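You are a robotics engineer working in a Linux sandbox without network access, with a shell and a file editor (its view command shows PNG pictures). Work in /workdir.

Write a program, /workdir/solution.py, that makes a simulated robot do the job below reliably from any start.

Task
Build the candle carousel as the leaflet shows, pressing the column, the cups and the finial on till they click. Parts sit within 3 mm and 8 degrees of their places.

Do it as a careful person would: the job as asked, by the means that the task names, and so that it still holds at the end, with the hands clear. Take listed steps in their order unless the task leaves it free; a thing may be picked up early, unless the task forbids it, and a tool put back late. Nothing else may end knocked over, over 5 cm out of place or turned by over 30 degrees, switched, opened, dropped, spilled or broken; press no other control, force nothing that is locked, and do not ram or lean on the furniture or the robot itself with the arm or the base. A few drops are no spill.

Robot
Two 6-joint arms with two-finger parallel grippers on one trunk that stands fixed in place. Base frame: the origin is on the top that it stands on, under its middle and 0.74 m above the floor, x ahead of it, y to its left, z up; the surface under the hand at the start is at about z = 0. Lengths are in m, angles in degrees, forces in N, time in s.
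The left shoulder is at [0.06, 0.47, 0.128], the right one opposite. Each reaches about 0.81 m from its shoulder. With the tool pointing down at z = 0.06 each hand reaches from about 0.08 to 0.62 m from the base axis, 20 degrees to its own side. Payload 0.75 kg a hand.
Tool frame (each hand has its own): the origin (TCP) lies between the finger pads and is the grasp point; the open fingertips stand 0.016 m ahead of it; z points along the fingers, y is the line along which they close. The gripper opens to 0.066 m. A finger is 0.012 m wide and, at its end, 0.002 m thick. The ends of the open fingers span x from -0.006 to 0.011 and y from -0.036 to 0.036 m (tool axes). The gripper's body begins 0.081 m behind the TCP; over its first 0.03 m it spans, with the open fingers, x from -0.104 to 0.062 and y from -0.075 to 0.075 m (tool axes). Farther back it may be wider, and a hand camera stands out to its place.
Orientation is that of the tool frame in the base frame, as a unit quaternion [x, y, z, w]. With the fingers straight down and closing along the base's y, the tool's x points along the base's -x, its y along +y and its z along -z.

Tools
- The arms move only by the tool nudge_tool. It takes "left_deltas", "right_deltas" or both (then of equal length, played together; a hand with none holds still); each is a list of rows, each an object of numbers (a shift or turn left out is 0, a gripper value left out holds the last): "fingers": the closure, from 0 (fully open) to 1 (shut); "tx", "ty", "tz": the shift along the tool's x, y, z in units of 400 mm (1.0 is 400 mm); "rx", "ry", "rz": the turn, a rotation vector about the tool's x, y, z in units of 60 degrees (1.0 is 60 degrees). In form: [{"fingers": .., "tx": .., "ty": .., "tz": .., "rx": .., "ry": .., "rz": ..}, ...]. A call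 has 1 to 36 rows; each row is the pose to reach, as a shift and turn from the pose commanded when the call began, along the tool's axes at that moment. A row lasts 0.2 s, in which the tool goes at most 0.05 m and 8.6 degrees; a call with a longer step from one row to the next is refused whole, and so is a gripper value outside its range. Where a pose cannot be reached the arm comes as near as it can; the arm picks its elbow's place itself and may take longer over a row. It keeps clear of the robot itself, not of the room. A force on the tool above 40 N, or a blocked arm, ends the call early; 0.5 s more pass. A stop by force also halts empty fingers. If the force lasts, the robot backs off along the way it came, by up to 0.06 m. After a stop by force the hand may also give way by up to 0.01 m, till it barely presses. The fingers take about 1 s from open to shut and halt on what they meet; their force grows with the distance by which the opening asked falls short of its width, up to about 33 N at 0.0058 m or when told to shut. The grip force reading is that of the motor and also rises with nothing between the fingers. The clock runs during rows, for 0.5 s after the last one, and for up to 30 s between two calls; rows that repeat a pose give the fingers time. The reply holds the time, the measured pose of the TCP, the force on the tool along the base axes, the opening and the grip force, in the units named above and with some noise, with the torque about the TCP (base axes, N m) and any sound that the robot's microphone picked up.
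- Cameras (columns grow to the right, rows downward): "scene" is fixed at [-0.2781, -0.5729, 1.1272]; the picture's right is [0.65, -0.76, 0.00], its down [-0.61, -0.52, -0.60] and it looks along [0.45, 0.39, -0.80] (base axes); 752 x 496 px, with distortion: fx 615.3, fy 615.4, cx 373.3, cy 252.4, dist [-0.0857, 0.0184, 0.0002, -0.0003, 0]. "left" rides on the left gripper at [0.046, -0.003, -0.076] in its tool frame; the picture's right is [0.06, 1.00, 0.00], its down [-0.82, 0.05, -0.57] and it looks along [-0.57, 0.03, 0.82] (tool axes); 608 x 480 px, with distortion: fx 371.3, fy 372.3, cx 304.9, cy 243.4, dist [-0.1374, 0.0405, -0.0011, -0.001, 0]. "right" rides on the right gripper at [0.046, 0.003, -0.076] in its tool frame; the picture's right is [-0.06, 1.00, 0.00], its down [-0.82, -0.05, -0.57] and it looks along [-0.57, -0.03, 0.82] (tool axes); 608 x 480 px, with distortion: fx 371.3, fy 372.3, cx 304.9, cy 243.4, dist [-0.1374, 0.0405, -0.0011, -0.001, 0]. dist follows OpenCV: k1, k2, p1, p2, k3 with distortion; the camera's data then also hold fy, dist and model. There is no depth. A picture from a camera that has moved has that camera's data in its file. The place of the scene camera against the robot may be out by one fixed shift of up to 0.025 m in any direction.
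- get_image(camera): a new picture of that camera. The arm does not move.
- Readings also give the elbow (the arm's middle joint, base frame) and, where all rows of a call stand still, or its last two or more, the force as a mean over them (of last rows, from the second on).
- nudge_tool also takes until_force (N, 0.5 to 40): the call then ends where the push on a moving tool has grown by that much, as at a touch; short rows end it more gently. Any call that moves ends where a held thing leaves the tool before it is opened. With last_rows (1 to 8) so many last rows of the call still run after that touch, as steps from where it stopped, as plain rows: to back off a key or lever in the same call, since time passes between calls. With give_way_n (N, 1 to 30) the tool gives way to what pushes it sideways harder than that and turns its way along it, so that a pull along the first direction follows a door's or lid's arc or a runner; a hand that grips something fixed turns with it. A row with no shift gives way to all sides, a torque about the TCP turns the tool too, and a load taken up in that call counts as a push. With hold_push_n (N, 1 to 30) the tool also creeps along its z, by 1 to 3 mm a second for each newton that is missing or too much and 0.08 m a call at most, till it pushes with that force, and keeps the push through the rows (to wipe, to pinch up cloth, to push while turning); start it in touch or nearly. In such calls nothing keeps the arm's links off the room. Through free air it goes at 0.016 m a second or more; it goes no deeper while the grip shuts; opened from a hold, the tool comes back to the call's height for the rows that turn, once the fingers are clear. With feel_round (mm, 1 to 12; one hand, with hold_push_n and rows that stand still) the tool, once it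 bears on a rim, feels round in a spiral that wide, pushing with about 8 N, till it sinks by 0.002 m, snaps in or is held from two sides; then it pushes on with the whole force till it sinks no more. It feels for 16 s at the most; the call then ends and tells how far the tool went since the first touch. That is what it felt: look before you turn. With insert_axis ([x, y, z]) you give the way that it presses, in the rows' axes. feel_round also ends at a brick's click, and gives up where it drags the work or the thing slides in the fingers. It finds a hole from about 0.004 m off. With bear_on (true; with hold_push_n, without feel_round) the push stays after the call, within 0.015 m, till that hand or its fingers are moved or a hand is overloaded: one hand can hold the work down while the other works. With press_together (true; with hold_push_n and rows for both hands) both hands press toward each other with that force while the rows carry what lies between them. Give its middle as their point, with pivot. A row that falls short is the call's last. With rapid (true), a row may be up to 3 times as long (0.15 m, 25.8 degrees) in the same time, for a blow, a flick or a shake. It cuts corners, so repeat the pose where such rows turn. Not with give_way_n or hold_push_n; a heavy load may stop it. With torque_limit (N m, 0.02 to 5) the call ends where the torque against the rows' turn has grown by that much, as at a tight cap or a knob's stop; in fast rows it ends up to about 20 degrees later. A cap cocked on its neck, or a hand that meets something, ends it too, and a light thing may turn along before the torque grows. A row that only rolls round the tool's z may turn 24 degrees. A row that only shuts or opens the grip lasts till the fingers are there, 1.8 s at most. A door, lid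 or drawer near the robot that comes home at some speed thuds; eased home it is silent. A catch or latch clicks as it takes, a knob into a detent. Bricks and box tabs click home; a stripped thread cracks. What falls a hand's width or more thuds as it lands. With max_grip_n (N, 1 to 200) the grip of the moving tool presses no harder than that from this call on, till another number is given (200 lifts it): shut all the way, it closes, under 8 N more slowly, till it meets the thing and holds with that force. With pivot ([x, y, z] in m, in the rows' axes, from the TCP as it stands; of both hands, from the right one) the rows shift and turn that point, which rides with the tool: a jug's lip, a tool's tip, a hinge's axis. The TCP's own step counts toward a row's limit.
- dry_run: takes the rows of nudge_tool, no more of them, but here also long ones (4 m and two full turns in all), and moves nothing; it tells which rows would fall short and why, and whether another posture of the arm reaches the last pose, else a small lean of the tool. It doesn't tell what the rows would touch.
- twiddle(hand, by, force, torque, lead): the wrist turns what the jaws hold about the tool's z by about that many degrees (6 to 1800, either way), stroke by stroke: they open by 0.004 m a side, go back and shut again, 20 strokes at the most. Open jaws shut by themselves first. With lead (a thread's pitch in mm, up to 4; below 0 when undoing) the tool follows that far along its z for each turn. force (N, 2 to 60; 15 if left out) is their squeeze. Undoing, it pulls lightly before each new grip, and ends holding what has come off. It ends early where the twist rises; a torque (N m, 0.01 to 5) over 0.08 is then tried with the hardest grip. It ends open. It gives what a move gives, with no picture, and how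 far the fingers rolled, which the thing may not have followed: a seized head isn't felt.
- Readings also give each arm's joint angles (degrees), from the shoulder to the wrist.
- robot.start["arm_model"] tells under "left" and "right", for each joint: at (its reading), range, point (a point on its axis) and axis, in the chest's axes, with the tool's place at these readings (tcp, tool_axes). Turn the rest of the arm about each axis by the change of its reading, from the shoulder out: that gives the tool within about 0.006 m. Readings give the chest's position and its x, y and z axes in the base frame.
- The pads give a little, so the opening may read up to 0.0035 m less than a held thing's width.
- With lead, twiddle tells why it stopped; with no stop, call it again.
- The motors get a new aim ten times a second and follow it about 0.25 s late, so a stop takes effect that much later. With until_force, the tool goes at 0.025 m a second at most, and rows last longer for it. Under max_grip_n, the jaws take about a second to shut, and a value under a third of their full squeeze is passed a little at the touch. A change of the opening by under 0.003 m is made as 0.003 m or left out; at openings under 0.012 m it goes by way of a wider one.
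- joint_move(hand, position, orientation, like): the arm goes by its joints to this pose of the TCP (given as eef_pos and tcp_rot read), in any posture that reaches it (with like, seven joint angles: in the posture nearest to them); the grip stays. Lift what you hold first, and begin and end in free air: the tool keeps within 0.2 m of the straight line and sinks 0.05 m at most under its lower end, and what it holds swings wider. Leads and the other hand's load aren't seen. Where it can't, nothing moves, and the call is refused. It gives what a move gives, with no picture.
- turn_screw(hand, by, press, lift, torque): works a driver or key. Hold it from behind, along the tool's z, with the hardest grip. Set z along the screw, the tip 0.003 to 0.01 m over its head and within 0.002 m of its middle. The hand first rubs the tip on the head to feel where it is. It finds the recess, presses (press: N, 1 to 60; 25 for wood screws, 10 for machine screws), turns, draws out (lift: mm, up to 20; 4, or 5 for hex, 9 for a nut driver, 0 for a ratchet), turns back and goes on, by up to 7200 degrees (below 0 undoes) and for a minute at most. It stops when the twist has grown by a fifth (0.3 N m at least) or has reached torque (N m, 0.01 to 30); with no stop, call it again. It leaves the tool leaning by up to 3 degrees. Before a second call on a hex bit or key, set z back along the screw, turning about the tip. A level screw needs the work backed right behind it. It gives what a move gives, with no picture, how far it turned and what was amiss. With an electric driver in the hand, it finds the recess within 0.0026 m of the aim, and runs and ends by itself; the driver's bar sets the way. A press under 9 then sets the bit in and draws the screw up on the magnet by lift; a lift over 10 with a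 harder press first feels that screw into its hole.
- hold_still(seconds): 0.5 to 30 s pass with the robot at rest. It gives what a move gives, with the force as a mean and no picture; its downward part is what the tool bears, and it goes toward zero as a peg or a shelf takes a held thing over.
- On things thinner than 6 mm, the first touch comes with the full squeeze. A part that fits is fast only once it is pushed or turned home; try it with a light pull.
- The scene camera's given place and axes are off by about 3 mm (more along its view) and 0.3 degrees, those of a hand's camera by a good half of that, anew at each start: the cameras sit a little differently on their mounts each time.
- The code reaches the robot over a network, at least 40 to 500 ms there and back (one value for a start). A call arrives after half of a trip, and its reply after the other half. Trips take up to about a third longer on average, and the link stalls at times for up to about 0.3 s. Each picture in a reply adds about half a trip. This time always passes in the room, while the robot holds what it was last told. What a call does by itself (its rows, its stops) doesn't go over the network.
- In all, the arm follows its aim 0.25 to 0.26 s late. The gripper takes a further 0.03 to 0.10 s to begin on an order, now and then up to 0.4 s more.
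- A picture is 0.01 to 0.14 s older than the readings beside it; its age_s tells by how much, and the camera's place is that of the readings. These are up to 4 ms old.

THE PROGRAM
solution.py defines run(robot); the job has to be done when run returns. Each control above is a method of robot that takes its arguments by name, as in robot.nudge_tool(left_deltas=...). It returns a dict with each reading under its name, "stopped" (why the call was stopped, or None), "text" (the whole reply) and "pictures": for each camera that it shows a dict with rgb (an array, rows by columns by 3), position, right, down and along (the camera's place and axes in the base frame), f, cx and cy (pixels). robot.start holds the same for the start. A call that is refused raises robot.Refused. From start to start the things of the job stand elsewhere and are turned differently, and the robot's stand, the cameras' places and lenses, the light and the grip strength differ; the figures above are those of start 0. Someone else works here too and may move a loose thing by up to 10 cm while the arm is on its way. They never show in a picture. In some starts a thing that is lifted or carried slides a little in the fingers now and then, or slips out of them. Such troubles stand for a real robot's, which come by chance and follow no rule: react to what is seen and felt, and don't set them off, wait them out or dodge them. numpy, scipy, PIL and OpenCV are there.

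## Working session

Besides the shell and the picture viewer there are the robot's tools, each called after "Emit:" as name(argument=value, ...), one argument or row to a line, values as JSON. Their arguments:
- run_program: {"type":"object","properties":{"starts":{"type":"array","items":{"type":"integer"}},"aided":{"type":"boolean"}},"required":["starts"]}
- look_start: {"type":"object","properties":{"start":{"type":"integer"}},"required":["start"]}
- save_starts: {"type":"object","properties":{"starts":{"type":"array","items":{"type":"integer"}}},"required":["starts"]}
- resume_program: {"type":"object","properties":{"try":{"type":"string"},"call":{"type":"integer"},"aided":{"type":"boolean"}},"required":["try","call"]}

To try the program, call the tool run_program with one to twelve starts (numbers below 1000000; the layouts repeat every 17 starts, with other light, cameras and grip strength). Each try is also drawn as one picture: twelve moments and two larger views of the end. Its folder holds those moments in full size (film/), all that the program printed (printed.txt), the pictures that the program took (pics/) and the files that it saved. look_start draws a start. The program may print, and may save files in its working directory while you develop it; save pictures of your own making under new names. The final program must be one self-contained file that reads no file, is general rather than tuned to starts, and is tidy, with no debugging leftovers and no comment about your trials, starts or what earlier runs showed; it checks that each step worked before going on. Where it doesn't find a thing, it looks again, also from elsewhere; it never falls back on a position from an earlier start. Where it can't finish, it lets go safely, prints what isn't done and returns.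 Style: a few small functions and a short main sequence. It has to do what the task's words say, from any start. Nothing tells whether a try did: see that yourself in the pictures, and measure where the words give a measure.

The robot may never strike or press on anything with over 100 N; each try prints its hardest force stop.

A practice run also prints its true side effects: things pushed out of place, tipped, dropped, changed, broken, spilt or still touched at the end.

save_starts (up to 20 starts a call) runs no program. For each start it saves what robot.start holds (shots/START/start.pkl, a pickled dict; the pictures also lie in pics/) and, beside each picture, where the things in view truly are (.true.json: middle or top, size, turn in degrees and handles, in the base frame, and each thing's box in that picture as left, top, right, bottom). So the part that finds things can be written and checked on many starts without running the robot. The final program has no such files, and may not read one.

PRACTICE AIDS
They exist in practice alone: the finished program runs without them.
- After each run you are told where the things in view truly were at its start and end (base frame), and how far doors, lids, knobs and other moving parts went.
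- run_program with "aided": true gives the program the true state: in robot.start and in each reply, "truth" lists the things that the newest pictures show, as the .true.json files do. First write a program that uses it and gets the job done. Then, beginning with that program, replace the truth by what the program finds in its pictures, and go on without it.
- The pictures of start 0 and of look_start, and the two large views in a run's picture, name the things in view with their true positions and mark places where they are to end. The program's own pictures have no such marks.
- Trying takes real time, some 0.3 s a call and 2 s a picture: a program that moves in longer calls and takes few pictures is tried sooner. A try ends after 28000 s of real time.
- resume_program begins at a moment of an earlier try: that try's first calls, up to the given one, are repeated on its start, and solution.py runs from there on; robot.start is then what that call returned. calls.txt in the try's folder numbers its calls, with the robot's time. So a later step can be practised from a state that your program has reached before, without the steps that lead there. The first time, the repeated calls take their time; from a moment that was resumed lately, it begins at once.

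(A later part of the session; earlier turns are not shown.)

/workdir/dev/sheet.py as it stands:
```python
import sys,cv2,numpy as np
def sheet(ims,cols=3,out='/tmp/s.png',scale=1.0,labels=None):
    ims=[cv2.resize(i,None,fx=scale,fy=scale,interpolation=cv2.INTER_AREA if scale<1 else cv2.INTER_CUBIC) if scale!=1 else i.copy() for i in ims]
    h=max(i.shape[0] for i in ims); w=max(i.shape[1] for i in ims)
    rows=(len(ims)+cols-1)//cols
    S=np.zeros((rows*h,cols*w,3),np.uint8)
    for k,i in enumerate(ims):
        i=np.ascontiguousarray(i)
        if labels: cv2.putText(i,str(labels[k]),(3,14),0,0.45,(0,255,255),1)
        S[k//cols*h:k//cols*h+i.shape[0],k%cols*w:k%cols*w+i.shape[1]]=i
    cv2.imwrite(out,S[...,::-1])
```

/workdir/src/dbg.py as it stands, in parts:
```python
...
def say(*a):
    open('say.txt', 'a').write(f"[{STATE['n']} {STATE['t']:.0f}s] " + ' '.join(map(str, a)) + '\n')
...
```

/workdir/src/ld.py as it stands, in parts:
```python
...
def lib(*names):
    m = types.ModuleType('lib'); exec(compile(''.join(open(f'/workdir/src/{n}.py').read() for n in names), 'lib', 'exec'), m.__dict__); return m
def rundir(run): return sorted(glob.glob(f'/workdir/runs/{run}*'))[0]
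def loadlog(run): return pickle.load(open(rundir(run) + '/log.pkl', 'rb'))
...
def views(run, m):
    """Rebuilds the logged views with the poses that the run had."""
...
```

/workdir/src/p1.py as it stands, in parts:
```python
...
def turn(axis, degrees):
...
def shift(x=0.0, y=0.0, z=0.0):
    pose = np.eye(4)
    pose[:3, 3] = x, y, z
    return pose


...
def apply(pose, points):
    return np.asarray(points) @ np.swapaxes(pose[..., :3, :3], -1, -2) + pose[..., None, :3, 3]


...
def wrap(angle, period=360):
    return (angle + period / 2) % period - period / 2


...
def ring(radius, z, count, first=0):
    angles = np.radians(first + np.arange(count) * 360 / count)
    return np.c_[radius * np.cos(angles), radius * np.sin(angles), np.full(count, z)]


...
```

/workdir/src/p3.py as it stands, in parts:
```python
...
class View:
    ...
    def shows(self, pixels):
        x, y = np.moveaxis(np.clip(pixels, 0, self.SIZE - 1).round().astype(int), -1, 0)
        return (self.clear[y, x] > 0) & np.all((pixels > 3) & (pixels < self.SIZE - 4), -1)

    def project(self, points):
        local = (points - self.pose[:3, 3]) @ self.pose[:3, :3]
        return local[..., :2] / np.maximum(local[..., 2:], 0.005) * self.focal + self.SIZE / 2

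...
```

Emit:
run_program(
  starts=[103],
  aided=true,
)

```text
start 103: the program ran to its end; ended at 201 s after 108 calls; force stops 0; side effects: none; picture: runs/008_start103/film.png
truly, at the start (base frame, m): star base middle [0.337, 0.008, 0.03], turned -90.0 degrees; carousel candle middle [0.303, 0.371, 0.059], turned -90.0 degrees; carousel candle middle [0.303, 0.327, 0.059], turned -90.0 degrees; carousel candle middle [0.303, 0.283, 0.059], turned -90.0 degrees; carousel candle middle [0.303, 0.239, 0.059], turned -90.0 degrees; carousel candle middle [0.303, 0.195, 0.059], turned -90.0 degrees; fan hub middle [0.468, -0.127, 0.033], turned -90.0 degrees; fan vane middle [0.443, 0.37, 0.041], turned 0.0 degrees; fan vane middle [0.443, 0.308, 0.041], turned 0.0 degrees; fan vane middle [0.443, 0.246, 0.041], turned 0.0 degrees; fan vane middle [0.443, -0.23, 0.041], turned 0.0 degrees; fan vane middle [0.443, -0.292, 0.041], turned 0.0 degrees; fan vane middle [0.443, -0.354, 0.041], turned 0.0 degrees; centre column middle [0.43, 0.163, 0.027], turned -169.0 degrees; candle cup middle [0.176, -0.21, 0.015], turned 82.0 degrees; candle cup middle [0.34, -0.145, 0.027], turned -49.0 degrees
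truly, at the end (base frame, m): star base middle [0.337, 0.008, 0.03], turned -90.0 degrees; carousel candle middle [0.303, 0.371, 0.059], turned -90.0 degrees; carousel candle middle [0.303, 0.327, 0.059], turned -90.0 degrees; carousel candle middle [0.303, 0.283, 0.059], turned -90.0 degrees; carousel candle middle [0.303, 0.239, 0.059], turned -90.0 degrees; carousel candle middle [0.303, 0.195, 0.059], turned -90.0 degrees; fan hub middle [0.468, -0.127, 0.033], turned -90.0 degrees; fan vane middle [0.443, 0.37, 0.041], turned 0.0 degrees; fan vane middle [0.443, 0.308, 0.041], turned 0.0 degrees; fan vane middle [0.443, 0.246, 0.041], turned 0.0 degrees; fan vane middle [0.443, -0.23, 0.041], turned 0.0 degrees; fan vane middle [0.443, -0.292, 0.041], turned 0.0 degrees; fan vane middle [0.443, -0.354, 0.041], turned 0.0 degrees; centre column middle [0.43, 0.163, 0.027], turned -169.0 degrees; candle cup middle [0.176, -0.21, 0.015], turned 82.0 degrees; candle cup middle [0.34, -0.145, 0.027], turned -49.0 degrees
```

```bash
cd /workdir; cat runs/008*/say.txt | cut -c1-260
```

```text
[75 137s] [329.   5.  12.] tilt 0.0 yaw -0.8 axis 0 108.39406514167786
[75 137s] [ 0.66 -0.09  0.2  -1.18 -0.98 -0.04 -0.   -0.01 -0.33  0.51  0.17  0.   -0.14 -0.12  0.07  1.03 -0.08 -0.11  0.24  0.6  -0.33 -0.91  0.95  0.  ]
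[75 137s] [-0.07  0.08  0.21 -0.7   1.02 -0.05 -0.   -0.13 -0.68 -0.68  0.05  0.01  0.14  0.12 -0.06 -0.14  1.35 -0.01 -1.38  0.82 -0.27 -0.43  0.42 -0.  ]
```

Emit:
run_program(
  starts=[206,224,242,260,278,296,314,332],
  aided=true,
)

```text
start 206: the program ran to its end; ended at 209 s after 107 calls; force stops 0; side effects: none; picture: runs/009_start206/film.png
truly, at the start (base frame, m): star base middle [0.337, -0.042, 0.03], turned -90.0 degrees; carousel candle middle [0.303, 0.321, 0.059], turned -90.0 degrees; carousel candle middle [0.303, 0.277, 0.059], turned -90.0 degrees; carousel candle middle [0.303, 0.233, 0.059], turned -90.0 degrees; carousel candle middle [0.303, 0.189, 0.059], turned -90.0 degrees; carousel candle middle [0.303, 0.145, 0.059], turned -90.0 degrees; fan hub middle [0.468, -0.177, 0.033], turned -90.0 degrees; fan vane middle [0.443, 0.32, 0.041], turned 0.0 degrees; fan vane middle [0.443, 0.258, 0.041], turned 0.0 degrees; fan vane middle [0.443, 0.196, 0.041], turned 0.0 degrees; fan vane middle [0.443, -0.28, 0.041], turned 0.0 degrees; fan vane middle [0.443, -0.342, 0.041], turned 0.0 degrees; fan vane middle [0.443, -0.404, 0.041], turned 0.0 degrees; centre column middle [0.481, 0.14, 0.027], turned 65.0 degrees; candle cup middle [0.267, -0.249, 0.027], turned 56.0 degrees; candle cup middle [0.346, -0.205, 0.027], turned -139.0 degrees
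truly, at the end (base frame, m): star base middle [0.337, -0.042, 0.03], turned -90.0 degrees; carousel candle middle [0.303, 0.321, 0.059], turned -90.0 degrees; carousel candle middle [0.303, 0.277, 0.059], turned -90.0 degrees; carousel candle middle [0.303, 0.233, 0.059], turned -90.0 degrees; carousel candle middle [0.303, 0.189, 0.059], turned -90.0 degrees; carousel candle middle [0.303, 0.145, 0.059], turned -90.0 degrees; fan hub middle [0.468, -0.177, 0.033], turned -90.0 degrees; fan vane middle [0.443, 0.32, 0.041], turned 0.0 degrees; fan vane middle [0.443, 0.258, 0.041], turned 0.0 degrees; fan vane middle [0.443, 0.196, 0.041], turned 0.0 degrees; fan vane middle [0.443, -0.28, 0.041], turned 0.0 degrees; fan vane middle [0.443, -0.342, 0.041], turned 0.0 degrees; fan vane middle [0.443, -0.404, 0.041], turned 0.0 degrees; centre column middle [0.481, 0.14, 0.027], turned 65.0 degrees; candle cup middle [0.267, -0.249, 0.027], turned 56.0 degrees; candle cup middle [0.346, -0.205, 0.027], turned -139.0 degrees

start 224: the program ran to its end; ended at 203 s after 112 calls; force stops 0; side effects: none; picture: runs/009_start224/film.png
truly, at the start (base frame, m): star base middle [0.287, -0.092, 0.03], turned -90.0 degrees; carousel candle middle [0.253, 0.271, 0.059], turned -90.0 degrees; carousel candle middle [0.253, 0.227, 0.059], turned -90.0 degrees; carousel candle middle [0.253, 0.183, 0.059], turned -90.0 degrees; carousel candle middle [0.253, 0.139, 0.059], turned -90.0 degrees; carousel candle middle [0.253, 0.095, 0.059], turned -90.0 degrees; fan hub middle [0.418, -0.227, 0.033], turned -90.0 degrees; fan vane middle [0.393, 0.27, 0.041], turned 0.0 degrees; fan vane middle [0.393, 0.208, 0.041], turned 0.0 degrees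; fan vane middle [0.393, 0.146, 0.041], turned 0.0 degrees; fan vane middle [0.393, -0.33, 0.041], turned 0.0 degrees; fan vane middle [0.393, -0.392, 0.041], turned 0.0 degrees; fan vane middle [0.393, -0.454, 0.041], turned 0.0 degrees; centre column middle [0.372, 0.051, 0.027], turned -28.0 degrees; candle cup middle [0.28, -0.279, 0.027], turned 92.0 degrees; candle cup middle [0.199, -0.336, 0.027], turned 92.0 degrees
truly, at the end (base frame, m): star base middle [0.287, -0.092, 0.03], turned -90.0 degrees; carousel candle middle [0.253, 0.271, 0.059], turned -90.0 degrees; carousel candle middle [0.253, 0.227, 0.059], turned -90.0 degrees; carousel candle middle [0.253, 0.183, 0.059], turned -90.0 degrees; carousel candle middle [0.253, 0.139, 0.059], turned -90.0 degrees; carousel candle middle [0.253, 0.095, 0.059], turned -90.0 degrees; fan hub middle [0.418, -0.227, 0.033], turned -90.0 degrees; fan vane middle [0.393, 0.27, 0.041], turned 0.0 degrees; fan vane middle [0.393, 0.208, 0.041], turned 0.0 degrees; fan vane middle [0.393, 0.146, 0.041], turned 0.0 degrees; fan vane middle [0.393, -0.33, 0.041], turned 0.0 degrees; fan vane middle [0.393, -0.392, 0.041], turned 0.0 degrees; fan vane middle [0.393, -0.454, 0.041], turned 0.0 degrees; centre column middle [0.372, 0.051, 0.027], turned -28.0 degrees; candle cup middle [0.192, -0.277, 0.027], turned -25.0 degrees; candle cup middle [0.28, -0.279, 0.027], turned 92.0 degrees

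start 242: the program ran to its end; ended at 216 s after 108 calls; force stops 0; side effects: none; picture: runs/009_start242/film.png
truly, at the start (base frame, m): star base middle [0.337, 0.008, 0.03], turned -90.0 degrees; carousel candle middle [0.303, 0.371, 0.059], turned -90.0 degrees; carousel candle middle [0.303, 0.327, 0.059], turned -90.0 degrees; carousel candle middle [0.303, 0.283, 0.059], turned -90.0 degrees; carousel candle middle [0.303, 0.239, 0.059], turned -90.0 degrees; carousel candle middle [0.303, 0.195, 0.059], turned -90.0 degrees; fan hub middle [0.468, -0.127, 0.033], turned -90.0 degrees; fan vane middle [0.443, 0.37, 0.041], turned 0.0 degrees; fan vane middle [0.443, 0.308, 0.041], turned 0.0 degrees; fan vane middle [0.443, 0.246, 0.041], turned 0.0 degrees; fan vane middle [0.443, -0.23, 0.041], turned 0.0 degrees; fan vane middle [0.443, -0.292, 0.041], turned 0.0 degrees; fan vane middle [0.443, -0.354, 0.041], turned 0.0 degrees; centre column middle [0.477, 0.173, 0.027], turned -120.0 degrees; candle cup middle [0.183, -0.247, 0.015], turned 64.0 degrees; candle cup middle [0.381, -0.163, 0.027], turned 5.0 degrees
truly, at the end (base frame, m): star base middle [0.337, 0.008, 0.03], turned -90.0 degrees; carousel candle middle [0.303, 0.371, 0.059], turned -90.0 degrees; carousel candle middle [0.303, 0.327, 0.059], turned -90.0 degrees; carousel candle middle [0.303, 0.283, 0.059], turned -90.0 degrees; carousel candle middle [0.303, 0.239, 0.059], turned -90.0 degrees; carousel candle middle [0.303, 0.195, 0.059], turned -90.0 degrees; fan hub middle [0.468, -0.127, 0.033], turned -90.0 degrees; fan vane middle [0.443, 0.37, 0.041], turned 0.0 degrees; fan vane middle [0.443, 0.308, 0.041], turned 0.0 degrees;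 fan vane middle [0.443, 0.246, 0.041], turned 0.0 degrees; fan vane middle [0.443, -0.23, 0.041], turned 0.0 degrees; fan vane middle [0.443, -0.292, 0.041], turned 0.0 degrees; fan vane middle [0.443, -0.354, 0.041], turned 0.0 degrees; centre column middle [0.477, 0.173, 0.027], turned -120.0 degrees; candle cup middle [0.183, -0.247, 0.015], turned 64.0 degrees; candle cup middle [0.381, -0.163, 0.027], turned 5.0 degrees

start 260: the program ran to its end; ended at 229 s after 108 calls; force stops 0; side effects: none; picture: runs/009_start260/film.png
truly, at the start (base frame, m): star base middle [0.337, 0.008, 0.03], turned -90.0 degrees; carousel candle middle [0.303, 0.371, 0.059], turned -90.0 degrees; carousel candle middle [0.303, 0.327, 0.059], turned -90.0 degrees; carousel candle middle [0.303, 0.283, 0.059], turned -90.0 degrees; carousel candle middle [0.303, 0.239, 0.059], turned -90.0 degrees; carousel candle middle [0.303, 0.195, 0.059], turned -90.0 degrees; fan hub middle [0.468, -0.127, 0.033], turned -90.0 degrees; fan vane middle [0.443, 0.37, 0.041], turned 0.0 degrees; fan vane middle [0.443, 0.308, 0.04], turned 0.0 degrees; fan vane middle [0.443, 0.246, 0.041], turned 0.0 degrees; fan vane middle [0.443, -0.23, 0.041], turned 0.0 degrees; fan vane middle [0.443, -0.292, 0.041], turned 0.0 degrees; fan vane middle [0.443, -0.354, 0.041], turned 0.0 degrees; centre column middle [0.512, -0.049, 0.024], turned 16.0 degrees; candle cup middle [0.169, -0.3, 0.015], turned -100.0 degrees; candle cup middle [0.326, -0.16, 0.027], turned -152.0 degrees
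truly, at the end (base frame, m): star base middle [0.337, 0.008, 0.03], turned -90.0 degrees; carousel candle middle [0.303, 0.371, 0.059], turned -90.0 degrees; carousel candle middle [0.303, 0.327, 0.059], turned -90.0 degrees; carousel candle middle [0.303, 0.283, 0.059], turned -90.0 degrees; carousel candle middle [0.303, 0.239, 0.059], turned -90.0 degrees; fan hub middle [0.468, -0.127, 0.033], turned -90.0 degrees; fan vane middle [0.443, 0.37, 0.041], turned 0.0 degrees; fan vane middle [0.443, 0.308, 0.04], turned 0.0 degrees; fan vane middle [0.443, 0.246, 0.041], turned 0.0 degrees; fan vane middle [0.443, -0.23, 0.041], turned 0.0 degrees; fan vane middle [0.443, -0.292, 0.041], turned 0.0 degrees; fan vane middle [0.443, -0.354, 0.041], turned 0.0 degrees; centre column middle [0.512, -0.049, 0.024], turned 16.0 degrees; candle cup middle [0.169, -0.3, 0.015], turned -100.0 degrees; candle cup middle [0.326, -0.16, 0.027], turned -152.0 degrees; candle cup middle [0.197, -0.218, 0.019], turned 177.0 degrees

start 278: the program ran to its end; ended at 206 s after 108 calls; force stops 0; side effects: none; picture: runs/009_start278/film.png
truly, at the start (base frame, m): star base middle [0.337, 0.108, 0.03], turned -90.0 degrees; carousel candle middle [0.303, 0.471, 0.059], turned -90.0 degrees; carousel candle middle [0.303, 0.427, 0.059], turned -90.0 degrees; carousel candle middle [0.303, 0.383, 0.059], turned -90.0 degrees; carousel candle middle [0.303, 0.339, 0.059], turned -90.0 degrees; carousel candle middle [0.303, 0.295, 0.059], turned -90.0 degrees; fan hub middle [0.468, -0.027, 0.033], turned -90.0 degrees; fan vane middle [0.443, 0.47, 0.041], turned 0.0 degrees; fan vane middle [0.443, 0.408, 0.041], turned 0.0 degrees; fan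 vane middle [0.443, 0.346, 0.041], turned 0.0 degrees; fan vane middle [0.443, -0.13, 0.041], turned 0.0 degrees; fan vane middle [0.443, -0.192, 0.041], turned 0.0 degrees; fan vane middle [0.443, -0.254, 0.041], turned 0.0 degrees; centre column middle [0.494, 0.269, 0.027], turned 82.0 degrees; candle cup middle [0.187, -0.179, 0.018], turned 22.0 degrees; candle cup middle [0.323, -0.115, 0.027], turned -90.0 degrees
truly, at the end (base frame, m): star base middle [0.337, 0.108, 0.03], turned -90.0 degrees; carousel candle middle [0.303, 0.471, 0.059], turned -90.0 degrees; carousel candle middle [0.303, 0.427, 0.059], turned -90.0 degrees; carousel candle middle [0.303, 0.383, 0.059], turned -90.0 degrees; carousel candle middle [0.303, 0.339, 0.059], turned -90.0 degrees; carousel candle middle [0.303, 0.295, 0.059], turned -90.0 degrees; fan hub middle [0.468, -0.027, 0.033], turned -90.0 degrees; fan vane middle [0.443, 0.47, 0.041], turned 0.0 degrees; fan vane middle [0.443, 0.408, 0.041], turned 0.0 degrees; fan vane middle [0.443, 0.346, 0.041], turned 0.0 degrees; fan vane middle [0.443, -0.13, 0.041], turned 0.0 degrees; fan vane middle [0.443, -0.192, 0.041], turned 0.0 degrees; fan vane middle [0.443, -0.254, 0.041], turned 0.0 degrees; centre column middle [0.494, 0.269, 0.027], turned 82.0 degrees; candle cup middle [0.187, -0.179, 0.018], turned 22.0 degrees; candle cup middle [0.323, -0.115, 0.027], turned -90.0 degrees

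start 296: the program ran to its end; ended at 234 s after 109 calls; force stops 0; side effects: none; picture: runs/009_start296/film.png
truly, at the start (base frame, m): star base middle [0.337, -0.042, 0.03], turned -90.0 degrees; carousel candle middle [0.303, 0.321, 0.059], turned -90.0 degrees; carousel candle middle [0.303, 0.277, 0.059], turned -90.0 degrees; carousel candle middle [0.303, 0.233, 0.059], turned -90.0 degrees; carousel candle middle [0.303, 0.189, 0.059], turned -90.0 degrees; carousel candle middle [0.303, 0.145, 0.059], turned -90.0 degrees; fan hub middle [0.468, -0.177, 0.033], turned -90.0 degrees; fan vane middle [0.443, 0.32, 0.041], turned 0.0 degrees; fan vane middle [0.443, 0.258, 0.041], turned 0.0 degrees; fan vane middle [0.443, 0.196, 0.041], turned 0.0 degrees; fan vane middle [0.443, -0.28, 0.041], turned 0.0 degrees; fan vane middle [0.443, -0.342, 0.041], turned 0.0 degrees; fan vane middle [0.443, -0.404, 0.041], turned 0.0 degrees; centre column middle [0.454, 0.118, 0.027], turned -135.0 degrees; candle cup middle [0.2, -0.271, 0.015], turned -52.0 degrees; candle cup middle [0.317, -0.21, 0.027], turned -4.0 degrees
truly, at the end (base frame, m): star base middle [0.337, -0.042, 0.03], turned -90.0 degrees; carousel candle middle [0.303, 0.321, 0.059], turned -90.0 degrees; carousel candle middle [0.303, 0.277, 0.059], turned -90.0 degrees; carousel candle middle [0.303, 0.233, 0.059], turned -90.0 degrees; carousel candle middle [0.303, 0.189, 0.059], turned -90.0 degrees; carousel candle middle [0.303, 0.145, 0.059], turned -90.0 degrees; fan hub middle [0.468, -0.177, 0.033], turned -90.0 degrees; fan vane middle [0.443, 0.32, 0.041], turned 0.0 degrees; fan vane middle [0.443, 0.258, 0.041], turned 0.0 degrees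; fan vane middle [0.443, 0.196, 0.041], turned 0.0 degrees; fan vane middle [0.443, -0.28, 0.041], turned 0.0 degrees; fan vane middle [0.443, -0.342, 0.041], turned 0.0 degrees; fan vane middle [0.443, -0.404, 0.041], turned 0.0 degrees; centre column middle [0.454, 0.118, 0.027], turned -135.0 degrees; candle cup middle [0.2, -0.271, 0.015], turned -52.0 degrees; candle cup middle [0.317, -0.21, 0.027], turned -4.0 degrees

start 314: the program ran to its end; ended at 206 s after 106 calls; force stops 0; side effects: none; picture: runs/009_start314/film.png
truly, at the start (base frame, m): star base middle [0.337, 0.008, 0.03], turned -90.0 degrees; carousel candle middle [0.303, 0.371, 0.059], turned -90.0 degrees; carousel candle middle [0.303, 0.327, 0.059], turned -90.0 degrees; carousel candle middle [0.303, 0.283, 0.059], turned -90.0 degrees; carousel candle middle [0.303, 0.239, 0.059], turned -90.0 degrees; carousel candle middle [0.303, 0.195, 0.059], turned -90.0 degrees; fan hub middle [0.468, -0.127, 0.033], turned -90.0 degrees; fan vane middle [0.443, 0.37, 0.041], turned 0.0 degrees; fan vane middle [0.443, 0.308, 0.041], turned 0.0 degrees; fan vane middle [0.443, 0.246, 0.041], turned 0.0 degrees; fan vane middle [0.443, -0.23, 0.041], turned 0.0 degrees; fan vane middle [0.443, -0.292, 0.041], turned 0.0 degrees; fan vane middle [0.443, -0.354, 0.041], turned 0.0 degrees; centre column middle [0.424, 0.183, 0.027], turned 164.0 degrees; candle cup middle [0.24, -0.261, 0.027], turned 166.0 degrees; candle cup middle [0.37, -0.148, 0.027], turned 65.0 degrees
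truly, at the end (base frame, m): star base middle [0.337, 0.008, 0.03], turned -90.0 degrees; carousel candle middle [0.303, 0.371, 0.059], turned -90.0 degrees; carousel candle middle [0.303, 0.327, 0.059], turned -90.0 degrees; carousel candle middle [0.303, 0.283, 0.059], turned -90.0 degrees; carousel candle middle [0.303, 0.239, 0.059], turned -90.0 degrees; carousel candle middle [0.303, 0.195, 0.059], turned -90.0 degrees; fan hub middle [0.468, -0.127, 0.033], turned -90.0 degrees; fan vane middle [0.443, 0.37, 0.041], turned 0.0 degrees; fan vane middle [0.443, 0.308, 0.041], turned 0.0 degrees; fan vane middle [0.443, 0.246, 0.041], turned 0.0 degrees; fan vane middle [0.443, -0.23, 0.041], turned 0.0 degrees; fan vane middle [0.443, -0.292, 0.041], turned 0.0 degrees; fan vane middle [0.443, -0.354, 0.041], turned 0.0 degrees; centre column middle [0.424, 0.183, 0.027], turned 164.0 degrees; candle cup middle [0.24, -0.261, 0.027], turned 166.0 degrees; candle cup middle [0.37, -0.148, 0.027], turned 65.0 degrees

start 332: the program ran to its end; ended at 214 s after 106 calls; force stops 0; side effects: none; picture: runs/009_start332/film.png
truly, at the start (base frame, m): star base middle [0.337, 0.008, 0.03], turned -90.0 degrees; carousel candle middle [0.303, 0.371, 0.059], turned -90.0 degrees; carousel candle middle [0.303, 0.327, 0.059], turned -90.0 degrees; carousel candle middle [0.303, 0.283, 0.059], turned -90.0 degrees; carousel candle middle [0.303, 0.239, 0.059], turned -90.0 degrees; carousel candle middle [0.303, 0.195, 0.059], turned -90.0 degrees; fan hub middle [0.468, -0.127, 0.033], turned -90.0 degrees; fan vane middle [0.443, 0.37, 0.041], turned 0.0 degrees; fan vane middle [0.443, 0.308, 0.04], turned 0.0 degrees; fan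 vane middle [0.443, 0.246, 0.041], turned 0.0 degrees; fan vane middle [0.443, -0.23, 0.041], turned 0.0 degrees; fan vane middle [0.443, -0.292, 0.041], turned 0.0 degrees; fan vane middle [0.443, -0.354, 0.041], turned 0.0 degrees; centre column middle [0.392, 0.185, 0.026], turned 61.0 degrees; candle cup middle [0.188, -0.258, 0.015], turned -130.0 degrees; candle cup middle [0.323, -0.215, 0.027], turned -90.0 degrees
truly, at the end (base frame, m): star base middle [0.337, 0.008, 0.03], turned -90.0 degrees; carousel candle middle [0.303, 0.371, 0.059], turned -90.0 degrees; carousel candle middle [0.303, 0.327, 0.059], turned -90.0 degrees; carousel candle middle [0.303, 0.283, 0.059], turned -90.0 degrees; carousel candle middle [0.303, 0.239, 0.059], turned -90.0 degrees; carousel candle middle [0.303, 0.195, 0.059], turned -90.0 degrees; fan hub middle [0.468, -0.127, 0.033], turned -90.0 degrees; fan vane middle [0.443, 0.37, 0.041], turned 0.0 degrees; fan vane middle [0.443, 0.308, 0.04], turned 0.0 degrees; fan vane middle [0.443, 0.246, 0.041], turned 0.0 degrees; fan vane middle [0.443, -0.23, 0.041], turned 0.0 degrees; fan vane middle [0.443, -0.292, 0.041], turned 0.0 degrees; fan vane middle [0.443, -0.354, 0.041], turned 0.0 degrees; centre column middle [0.392, 0.185, 0.026], turned 61.0 degrees; candle cup middle [0.188, -0.258, 0.015], turned -130.0 degrees; candle cup middle [0.323, -0.215, 0.027], turned -90.0 degrees
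```

```bash
cd /workdir; for d in runs/009*; do echo $d; cat $d/say.txt | cut -c1-200; done; rm -f /tmp/a.png; cd src; python -c "
from ld import *
m=lib('p1','p2','p3','p4'); ims=[]
for r,k in [('009_start206',-10),('009_start224',-4),('009_start242',-5),('009_start260',-6),('009_start260',-5),('009_start278',-4),('009_start296',-11),('009_start314',-9),('009_start332',-9)]:
    V=views(r,m); v=V[len(V)+k]; im=v.rgb.copy(); im[v.clear==0]//=2
    ims.append(im)
sheet(ims,3,'/tmp/a.png',0.75)
"
```

```text
runs/009_start206
[75 144s] [333.6 -42.4  12. ] tilt 0.0 yaw -0.1 axis 0 122.94740319252014
[75 144s] [-0.14 -0.1   0.14  0.85 -0.62 -1.17  0.   -0.04 -0.52  0.12  0.1   0.   -0.    0.44 -0.15 -0.    0.5   0.02 -0.24 -0.47  2.12  0.52 -0.21  0.07]
[75 144s] [-0.15 -0.07  0.02  0.69 -0.68  0.53 -0.   -0.01  0.06 -0.66 -0.47 -0.    0.   -0.44  0.19 -0.9  -0.47 -0.02  0.08  1.81 -0.39 -0.21 -0.27  0.03]
runs/009_start224
[81 143s] [272.6 -92.8  12. ] tilt 0.0 yaw 0.1 axis 0 126.81075024604797
[81 143s] [ 0.48 -0.01 -0.03 -1.43  0.35 -0.76  0.   -0.05  0.1  -0.58 -0.62  0.02 -0.05 -0.38  0.01  1.75 -0.77 -0.08 -0.63  0.84  0.36  0.19  0.27  0.05]
[81 143s] [ 0.24 -0.34 -0.11 -0.92  0.51  0.1  -0.    0.05  0.23 -0.27 -0.55 -0.    0.05  0.38 -0.01 -1.01  0.86  0.04  1.3   1.44 -2.27 -0.6   1.04  0.01]
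runs/009_start242
[76 149s] [324.2   8.3  12. ] tilt 0.0 yaw -0.0 axis 0 126.58897805213928
[76 149s] [-0.1  -0.18 -0.14  0.19  0.33 -0.63 -0.    0.    0.31 -0.57 -0.59 -0.02 -0.03  0.02  0.04  0.77  0.38  0.02 -2.09  1.28  0.32 -0.48 -0.7   0.04]
[76 149s] [-0.23 -0.11  0.07  0.7   0.3   1.14 -0.   -0.03  0.04 -0.31 -0.29  0.02  0.03 -0.02  0.05  0.02  0.14 -0.04 -0.59  0.28 -1.25 -1.06  0.06  0.07]
runs/009_start260
[75 155s] [323.8  10.7  12. ] tilt 0.0 yaw 0.5 axis 0 130.88067436218262
[75 155s] [-0.01  0.11 -0.08 -0.22  0.48 -0.1   0.   -0.04  0.2  -0.05 -0.4  -0.02 -0.06  0.16  0.18  0.51 -0.7   0.   -0.23  0.34 -1.63 -0.57 -0.3   0.01]
[75 155s] [-0.32 -0.32  0.04  1.21  0.44 -0.95 -0.    0.04 -0.02  0.57  0.27  0.02  0.06 -0.16  0.12  0.06  0.75 -0.05  0.83 -0.67 -1.51 -0.28 -0.   -0.06]
runs/009_start278
[77 143s] [330.7 108.2  12. ] tilt 0.0 yaw -0.3 axis 0 126.21522068977356
[77 143s] [ 0.4  -0.1   0.25 -0.96 -0.59 -1.19  0.    0.01 -0.34 -0.02  0.16 -0.02 -0.09 -0.08  0.05  0.76 -0.08 -0.07 -0.22  0.39 -0.72 -0.56  0.25  0.07]
[77 143s] [-0.06 -0.22  0.04 -0.23  0.17  1.03 -0.   -0.    0.01  0.21 -0.01  0.    0.09  0.08  0.17 -0.15  1.1  -0.01 -0.85  0.32  0.67 -0.87 -1.18  0.06]
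runs/009_start296
[77 161s] [321.8 -44.9  12. ] tilt 0.0 yaw -0.4 axis 0 137.18192744255066
[77 161s] [ 0.02 -0.03  0.13  0.47 -0.08 -1.18  0.   -0.02 -0.06  0.02  0.18 -0.01 -0.03  0.04  0.24  0.37 -0.26 -0.    0.45 -1.31  0.8   0.64  0.19  0.07]
[77 161s] [-0.14 -0.05  0.05  0.02  0.64 -0.18  0.    0.02  0.09 -0.53 -0.51  0.02  0.03 -0.04  0.15 -0.43 -0.49 -0.02 -1.41  0.69  0.56 -1.13 -0.14 -0.01]
runs/009_start314
[75 144s] [330.2   8.   12. ] tilt 0.0 yaw -0.2 axis 0 128.33476877212524
[75 144s] [ 0.07 -0.17 -0.15 -0.12 -0.01 -0.28 -0.    0.03  0.09 -0.22 -0.03 -0.03  0.01  0.    0.03  0.89  0.61 -0.01  0.82  0.64  0.01 -0.67 -0.71  0.02]
[75 144s] [ 0.14 -0.27 -0.19 -0.6  -0.12  0.63  0.   -0.02  0.27  0.13 -0.14  0.02 -0.01 -0.    0.04 -0.23  1.37  0.02  0.85  0.55  0.86 -0.21 -0.44  0.04]
runs/009_start332
[75 148s] [330.6   8.1  12. ] tilt 0.0 yaw -0.0 axis 0 127.60966920852661
[75 148s] [-0.11 -0.15 -0.02  0.41 -0.29 -0.5  -0.   -0.   -0.06 -0.22  0.01  0.01 -0.02  0.06 -0.02  0.34  0.48  0.02  0.82  0.39 -1.88 -0.36 -0.72  0.03]
[75 148s] [-0.19 -0.17  0.09  0.6  -0.44 -0.34 -0.    0.02  0.07 -0.12 -0.09  0.    0.02 -0.06  0.15  0.03  0.24 -0.03 -0.01  0.21  0.73 -0.61 -1.08 -0.02]
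```

View /tmp/a.png

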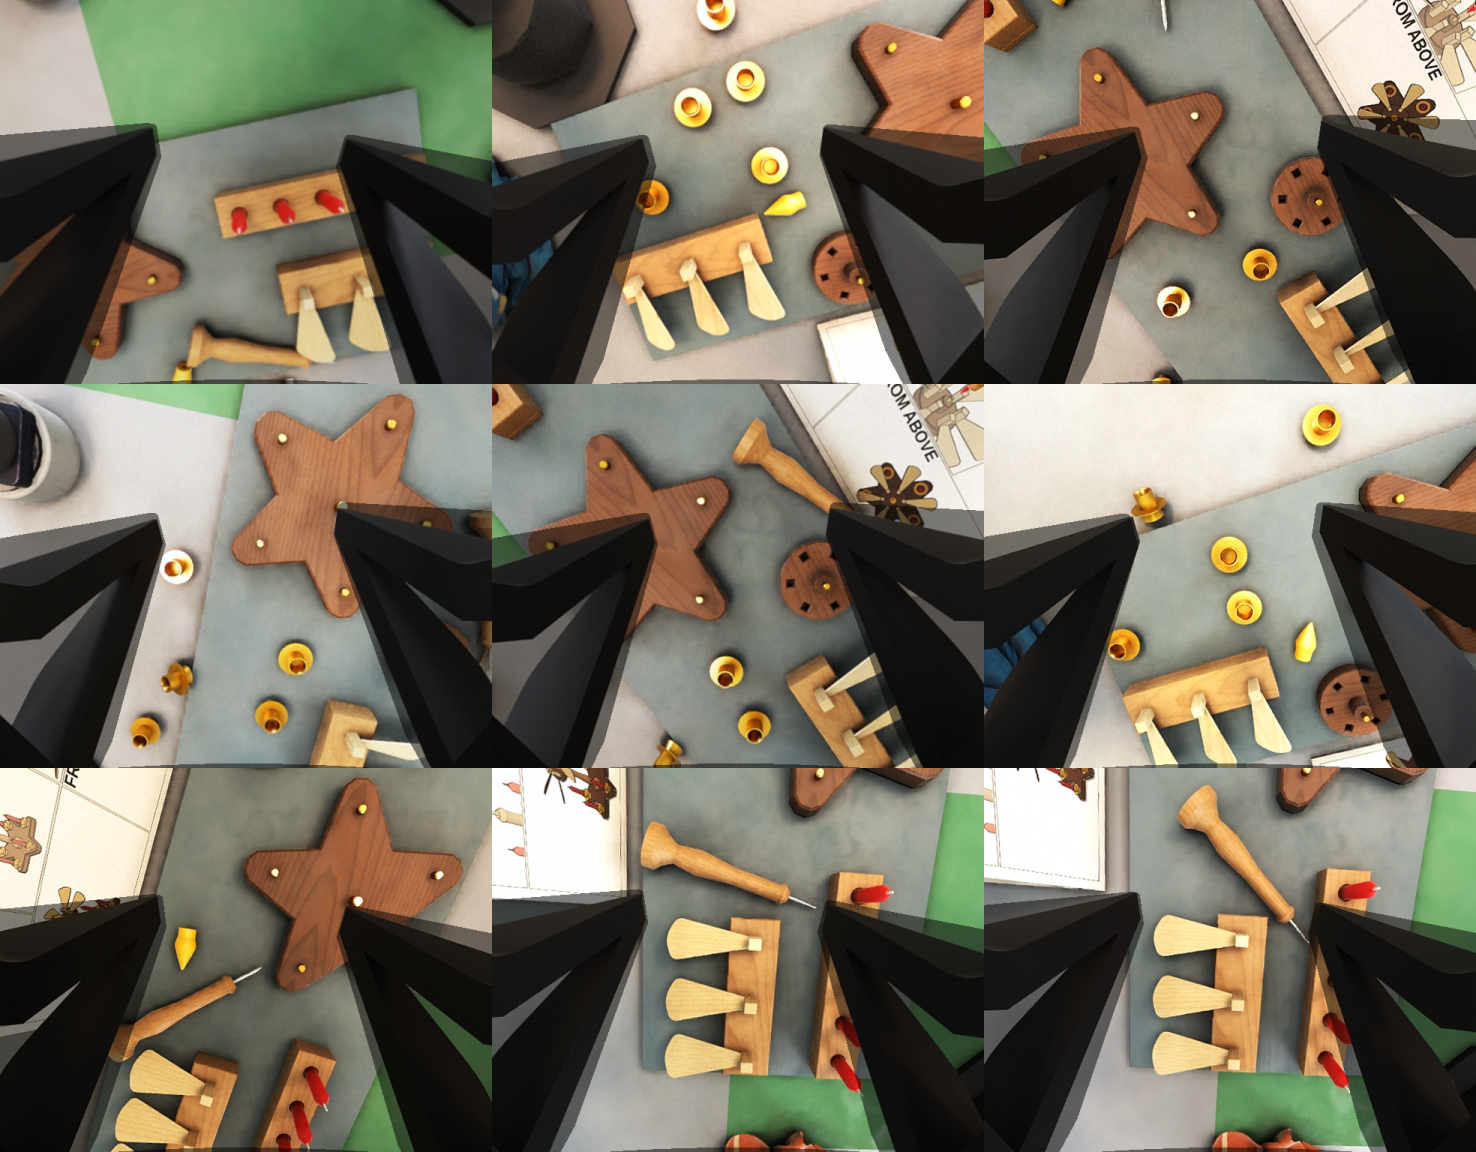

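```bash
cd /workdir/src; cat >> ld.py <<'EOF'
def truths(run):
    seen={}
    for e in loadlog(run):
        if e[1]=='get_image':
            for t in e[3].get('truth') or []: seen[(t['name'],tuple(t['centre']))]=t
    return list(seen.values())
RUNS=['008_start103']+['009_start%d'%s for s in (206,224,242,260,278,296,314,332)]
EOF
cat > t4.py <<'EOF'
from ld import *
import re
m=lib('p1','p2','p3','p4'); out={}
for r in RUNS:
    T=truths(r); V=views(r,m); s=[t for t in T if t['name']=='star base'][0]['centre']; s=np.array([s[0]-.01,s[1],.012])
    l=open(rundir(r)+'/say.txt').readline(); p=np.array(re.search(r'\] \[(.*?)\]',l).group(1).split(),float)/1000; yaw=float(re.search(r'yaw (\S+)',l).group(1))
    X=m.shift(*p)@m.turn('z',yaw)@m.shift(*-s)
    if r==RUNS[0]: print({t['name']:(t['size'],t['centre'],t['yaw'],t['tilt']) for t in T if t['name'] in('candle stand','flame finial') or 'rack' in t['name'] or 'board' in t['name']}, set(t['name'] for t in T))
    for k in range(len(V)-12,len(V)):
        v=V[k]; im=cv2.GaussianBlur(v.rgb,(0,0),1); hsv=cv2.cvtColor(im.astype(np.float32)/255,cv2.COLOR_RGB2HSV)
        for t in T+[dict(name='board',centre=s+[-.11,.1,0])]:
            c=np.array(t['centre']); n=t['name']
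            pts={'star base':c+m.ring(.04,.004,5),'fan hub':c+m.ring(.02,-.004,5),'fan vane':c+[[0,0,.005],[.02,0,.005]],'candle cup':c+m.ring(.014,0,6),'carousel candle':c+[[0,0,.01],[0,0,0]]}.get(n,c[None])
            u=v.project(m.apply(X,pts)); u=u[v.shows(u)].astype(int)
            out.setdefault(n,{}).setdefault((r,v.arm.side),[]).extend(hsv[u[:,1],u[:,0]].tolist())
for n,d in out.items():
    a=np.array(sum(d.values(),[]))
    if len(a)<5: continue
    a[:,0]=m.wrap(a[:,0]); print(n,len(a),np.percentile(a,[2,10,50,90,98],axis=0).T.round(2).tolist())
    if n in('board','fan vane','star base'): print('   ',[np.median(x,0).round(2).tolist() for x in d.values() if x])
EOF
python t4.py
```

```text
{} {'candle cup', 'fan vane', 'carousel candle', 'star base', 'fan hub', 'centre column'}
star base 119 [[18.9, 19.96, 21.75, 23.58, 24.21], [0.53, 0.55, 0.59, 0.64, 0.68], [0.51, 0.56, 0.64, 0.74, 0.79]]
    [[22.37, 0.57, 0.64], [21.86, 0.56, 0.71], [21.18, 0.59, 0.58], [22.07, 0.56, 0.62], [22.79, 0.59, 0.62], [21.39, 0.59, 0.73], [20.92, 0.65, 0.71], [22.01, 0.59, 0.69], [22.01, 0.57, 0.64], [21.46, 0.55, 0.63], [21.76, 0.6, 0.63], [21.99, 0.58, 0.63], [21.6, 0.63, 0.64], [19.13, 0.68, 0.73], [22.69, 0.57, 0.65], [21.89, 0.56, 0.59], [20.94, 0.56, 0.67], [20.52, 0.6, 0.65]]
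carousel candle 270 [[1.49, 2.0, 2.62, 3.29, 3.76], [0.65, 0.8, 0.89, 0.91, 0.92], [0.56, 0.64, 0.8, 1.0, 1.0]]
fan hub 134 [[17.53, 18.42, 20.32, 21.77, 22.83], [0.56, 0.58, 0.62, 0.7, 0.74], [0.4, 0.47, 0.6, 0.7, 0.73]]
fan vane 439 [[36.2, 39.34, 45.25, 54.08, 60.0], [0.16, 0.23, 0.33, 0.46, 0.52], [0.8, 0.88, 0.97, 1.0, 1.0]]
    [[45.83, 0.3, 0.92], [52.21, 0.27, 1.0], [44.0, 0.34, 0.93], [47.47, 0.3, 0.89], [47.03, 0.33, 0.87], [41.27, 0.4, 0.97], [42.6, 0.38, 1.0], [48.42, 0.3, 1.0], [46.94, 0.31, 0.98], [45.99, 0.28, 0.95], [44.55, 0.34, 0.96], [48.0, 0.33, 0.95], [45.75, 0.4, 0.99], [37.26, 0.44, 1.0], [46.04, 0.32, 0.93], [45.0, 0.33, 0.94], [45.0, 0.3, 0.99], [40.8, 0.36, 0.97]]
centre column 28 [[27.64, 28.77, 33.66, 38.23, 38.95], [0.51, 0.53, 0.59, 0.67, 0.71], [0.7, 0.75, 0.87, 0.99, 1.0]]
candle cup 627 [[14.34, 26.36, 44.11, 59.05, 62.09], [0.03, 0.17, 0.76, 0.91, 1.0], [0.3, 0.54, 0.95, 1.0, 1.0]]
board 34 [[32.73, 42.46, 109.0, 155.02, 167.8], [0.03, 0.04, 0.05, 0.15, 0.21], [0.52, 0.57, 0.64, 0.73, 0.78]]
    [[118.75, 0.05, 0.64], [152.73, 0.06, 0.75], [128.57, 0.05, 0.59], [167.5, 0.07, 0.68], [138.0, 0.05, 0.62], [35.0, 0.18, 0.69], [85.71, 0.04, 0.62], [110.0, 0.05, 0.63], [166.67, 0.06, 0.63], [60.31, 0.1, 0.56], [141.82, 0.08, 0.54], [72.0, 0.09, 0.65], [29.3, 0.23, 0.73], [105.0, 0.05, 0.65], [146.19, 0.05, 0.61], [108.0, 0.03, 0.69], [67.5, 0.05, 0.64]]
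```

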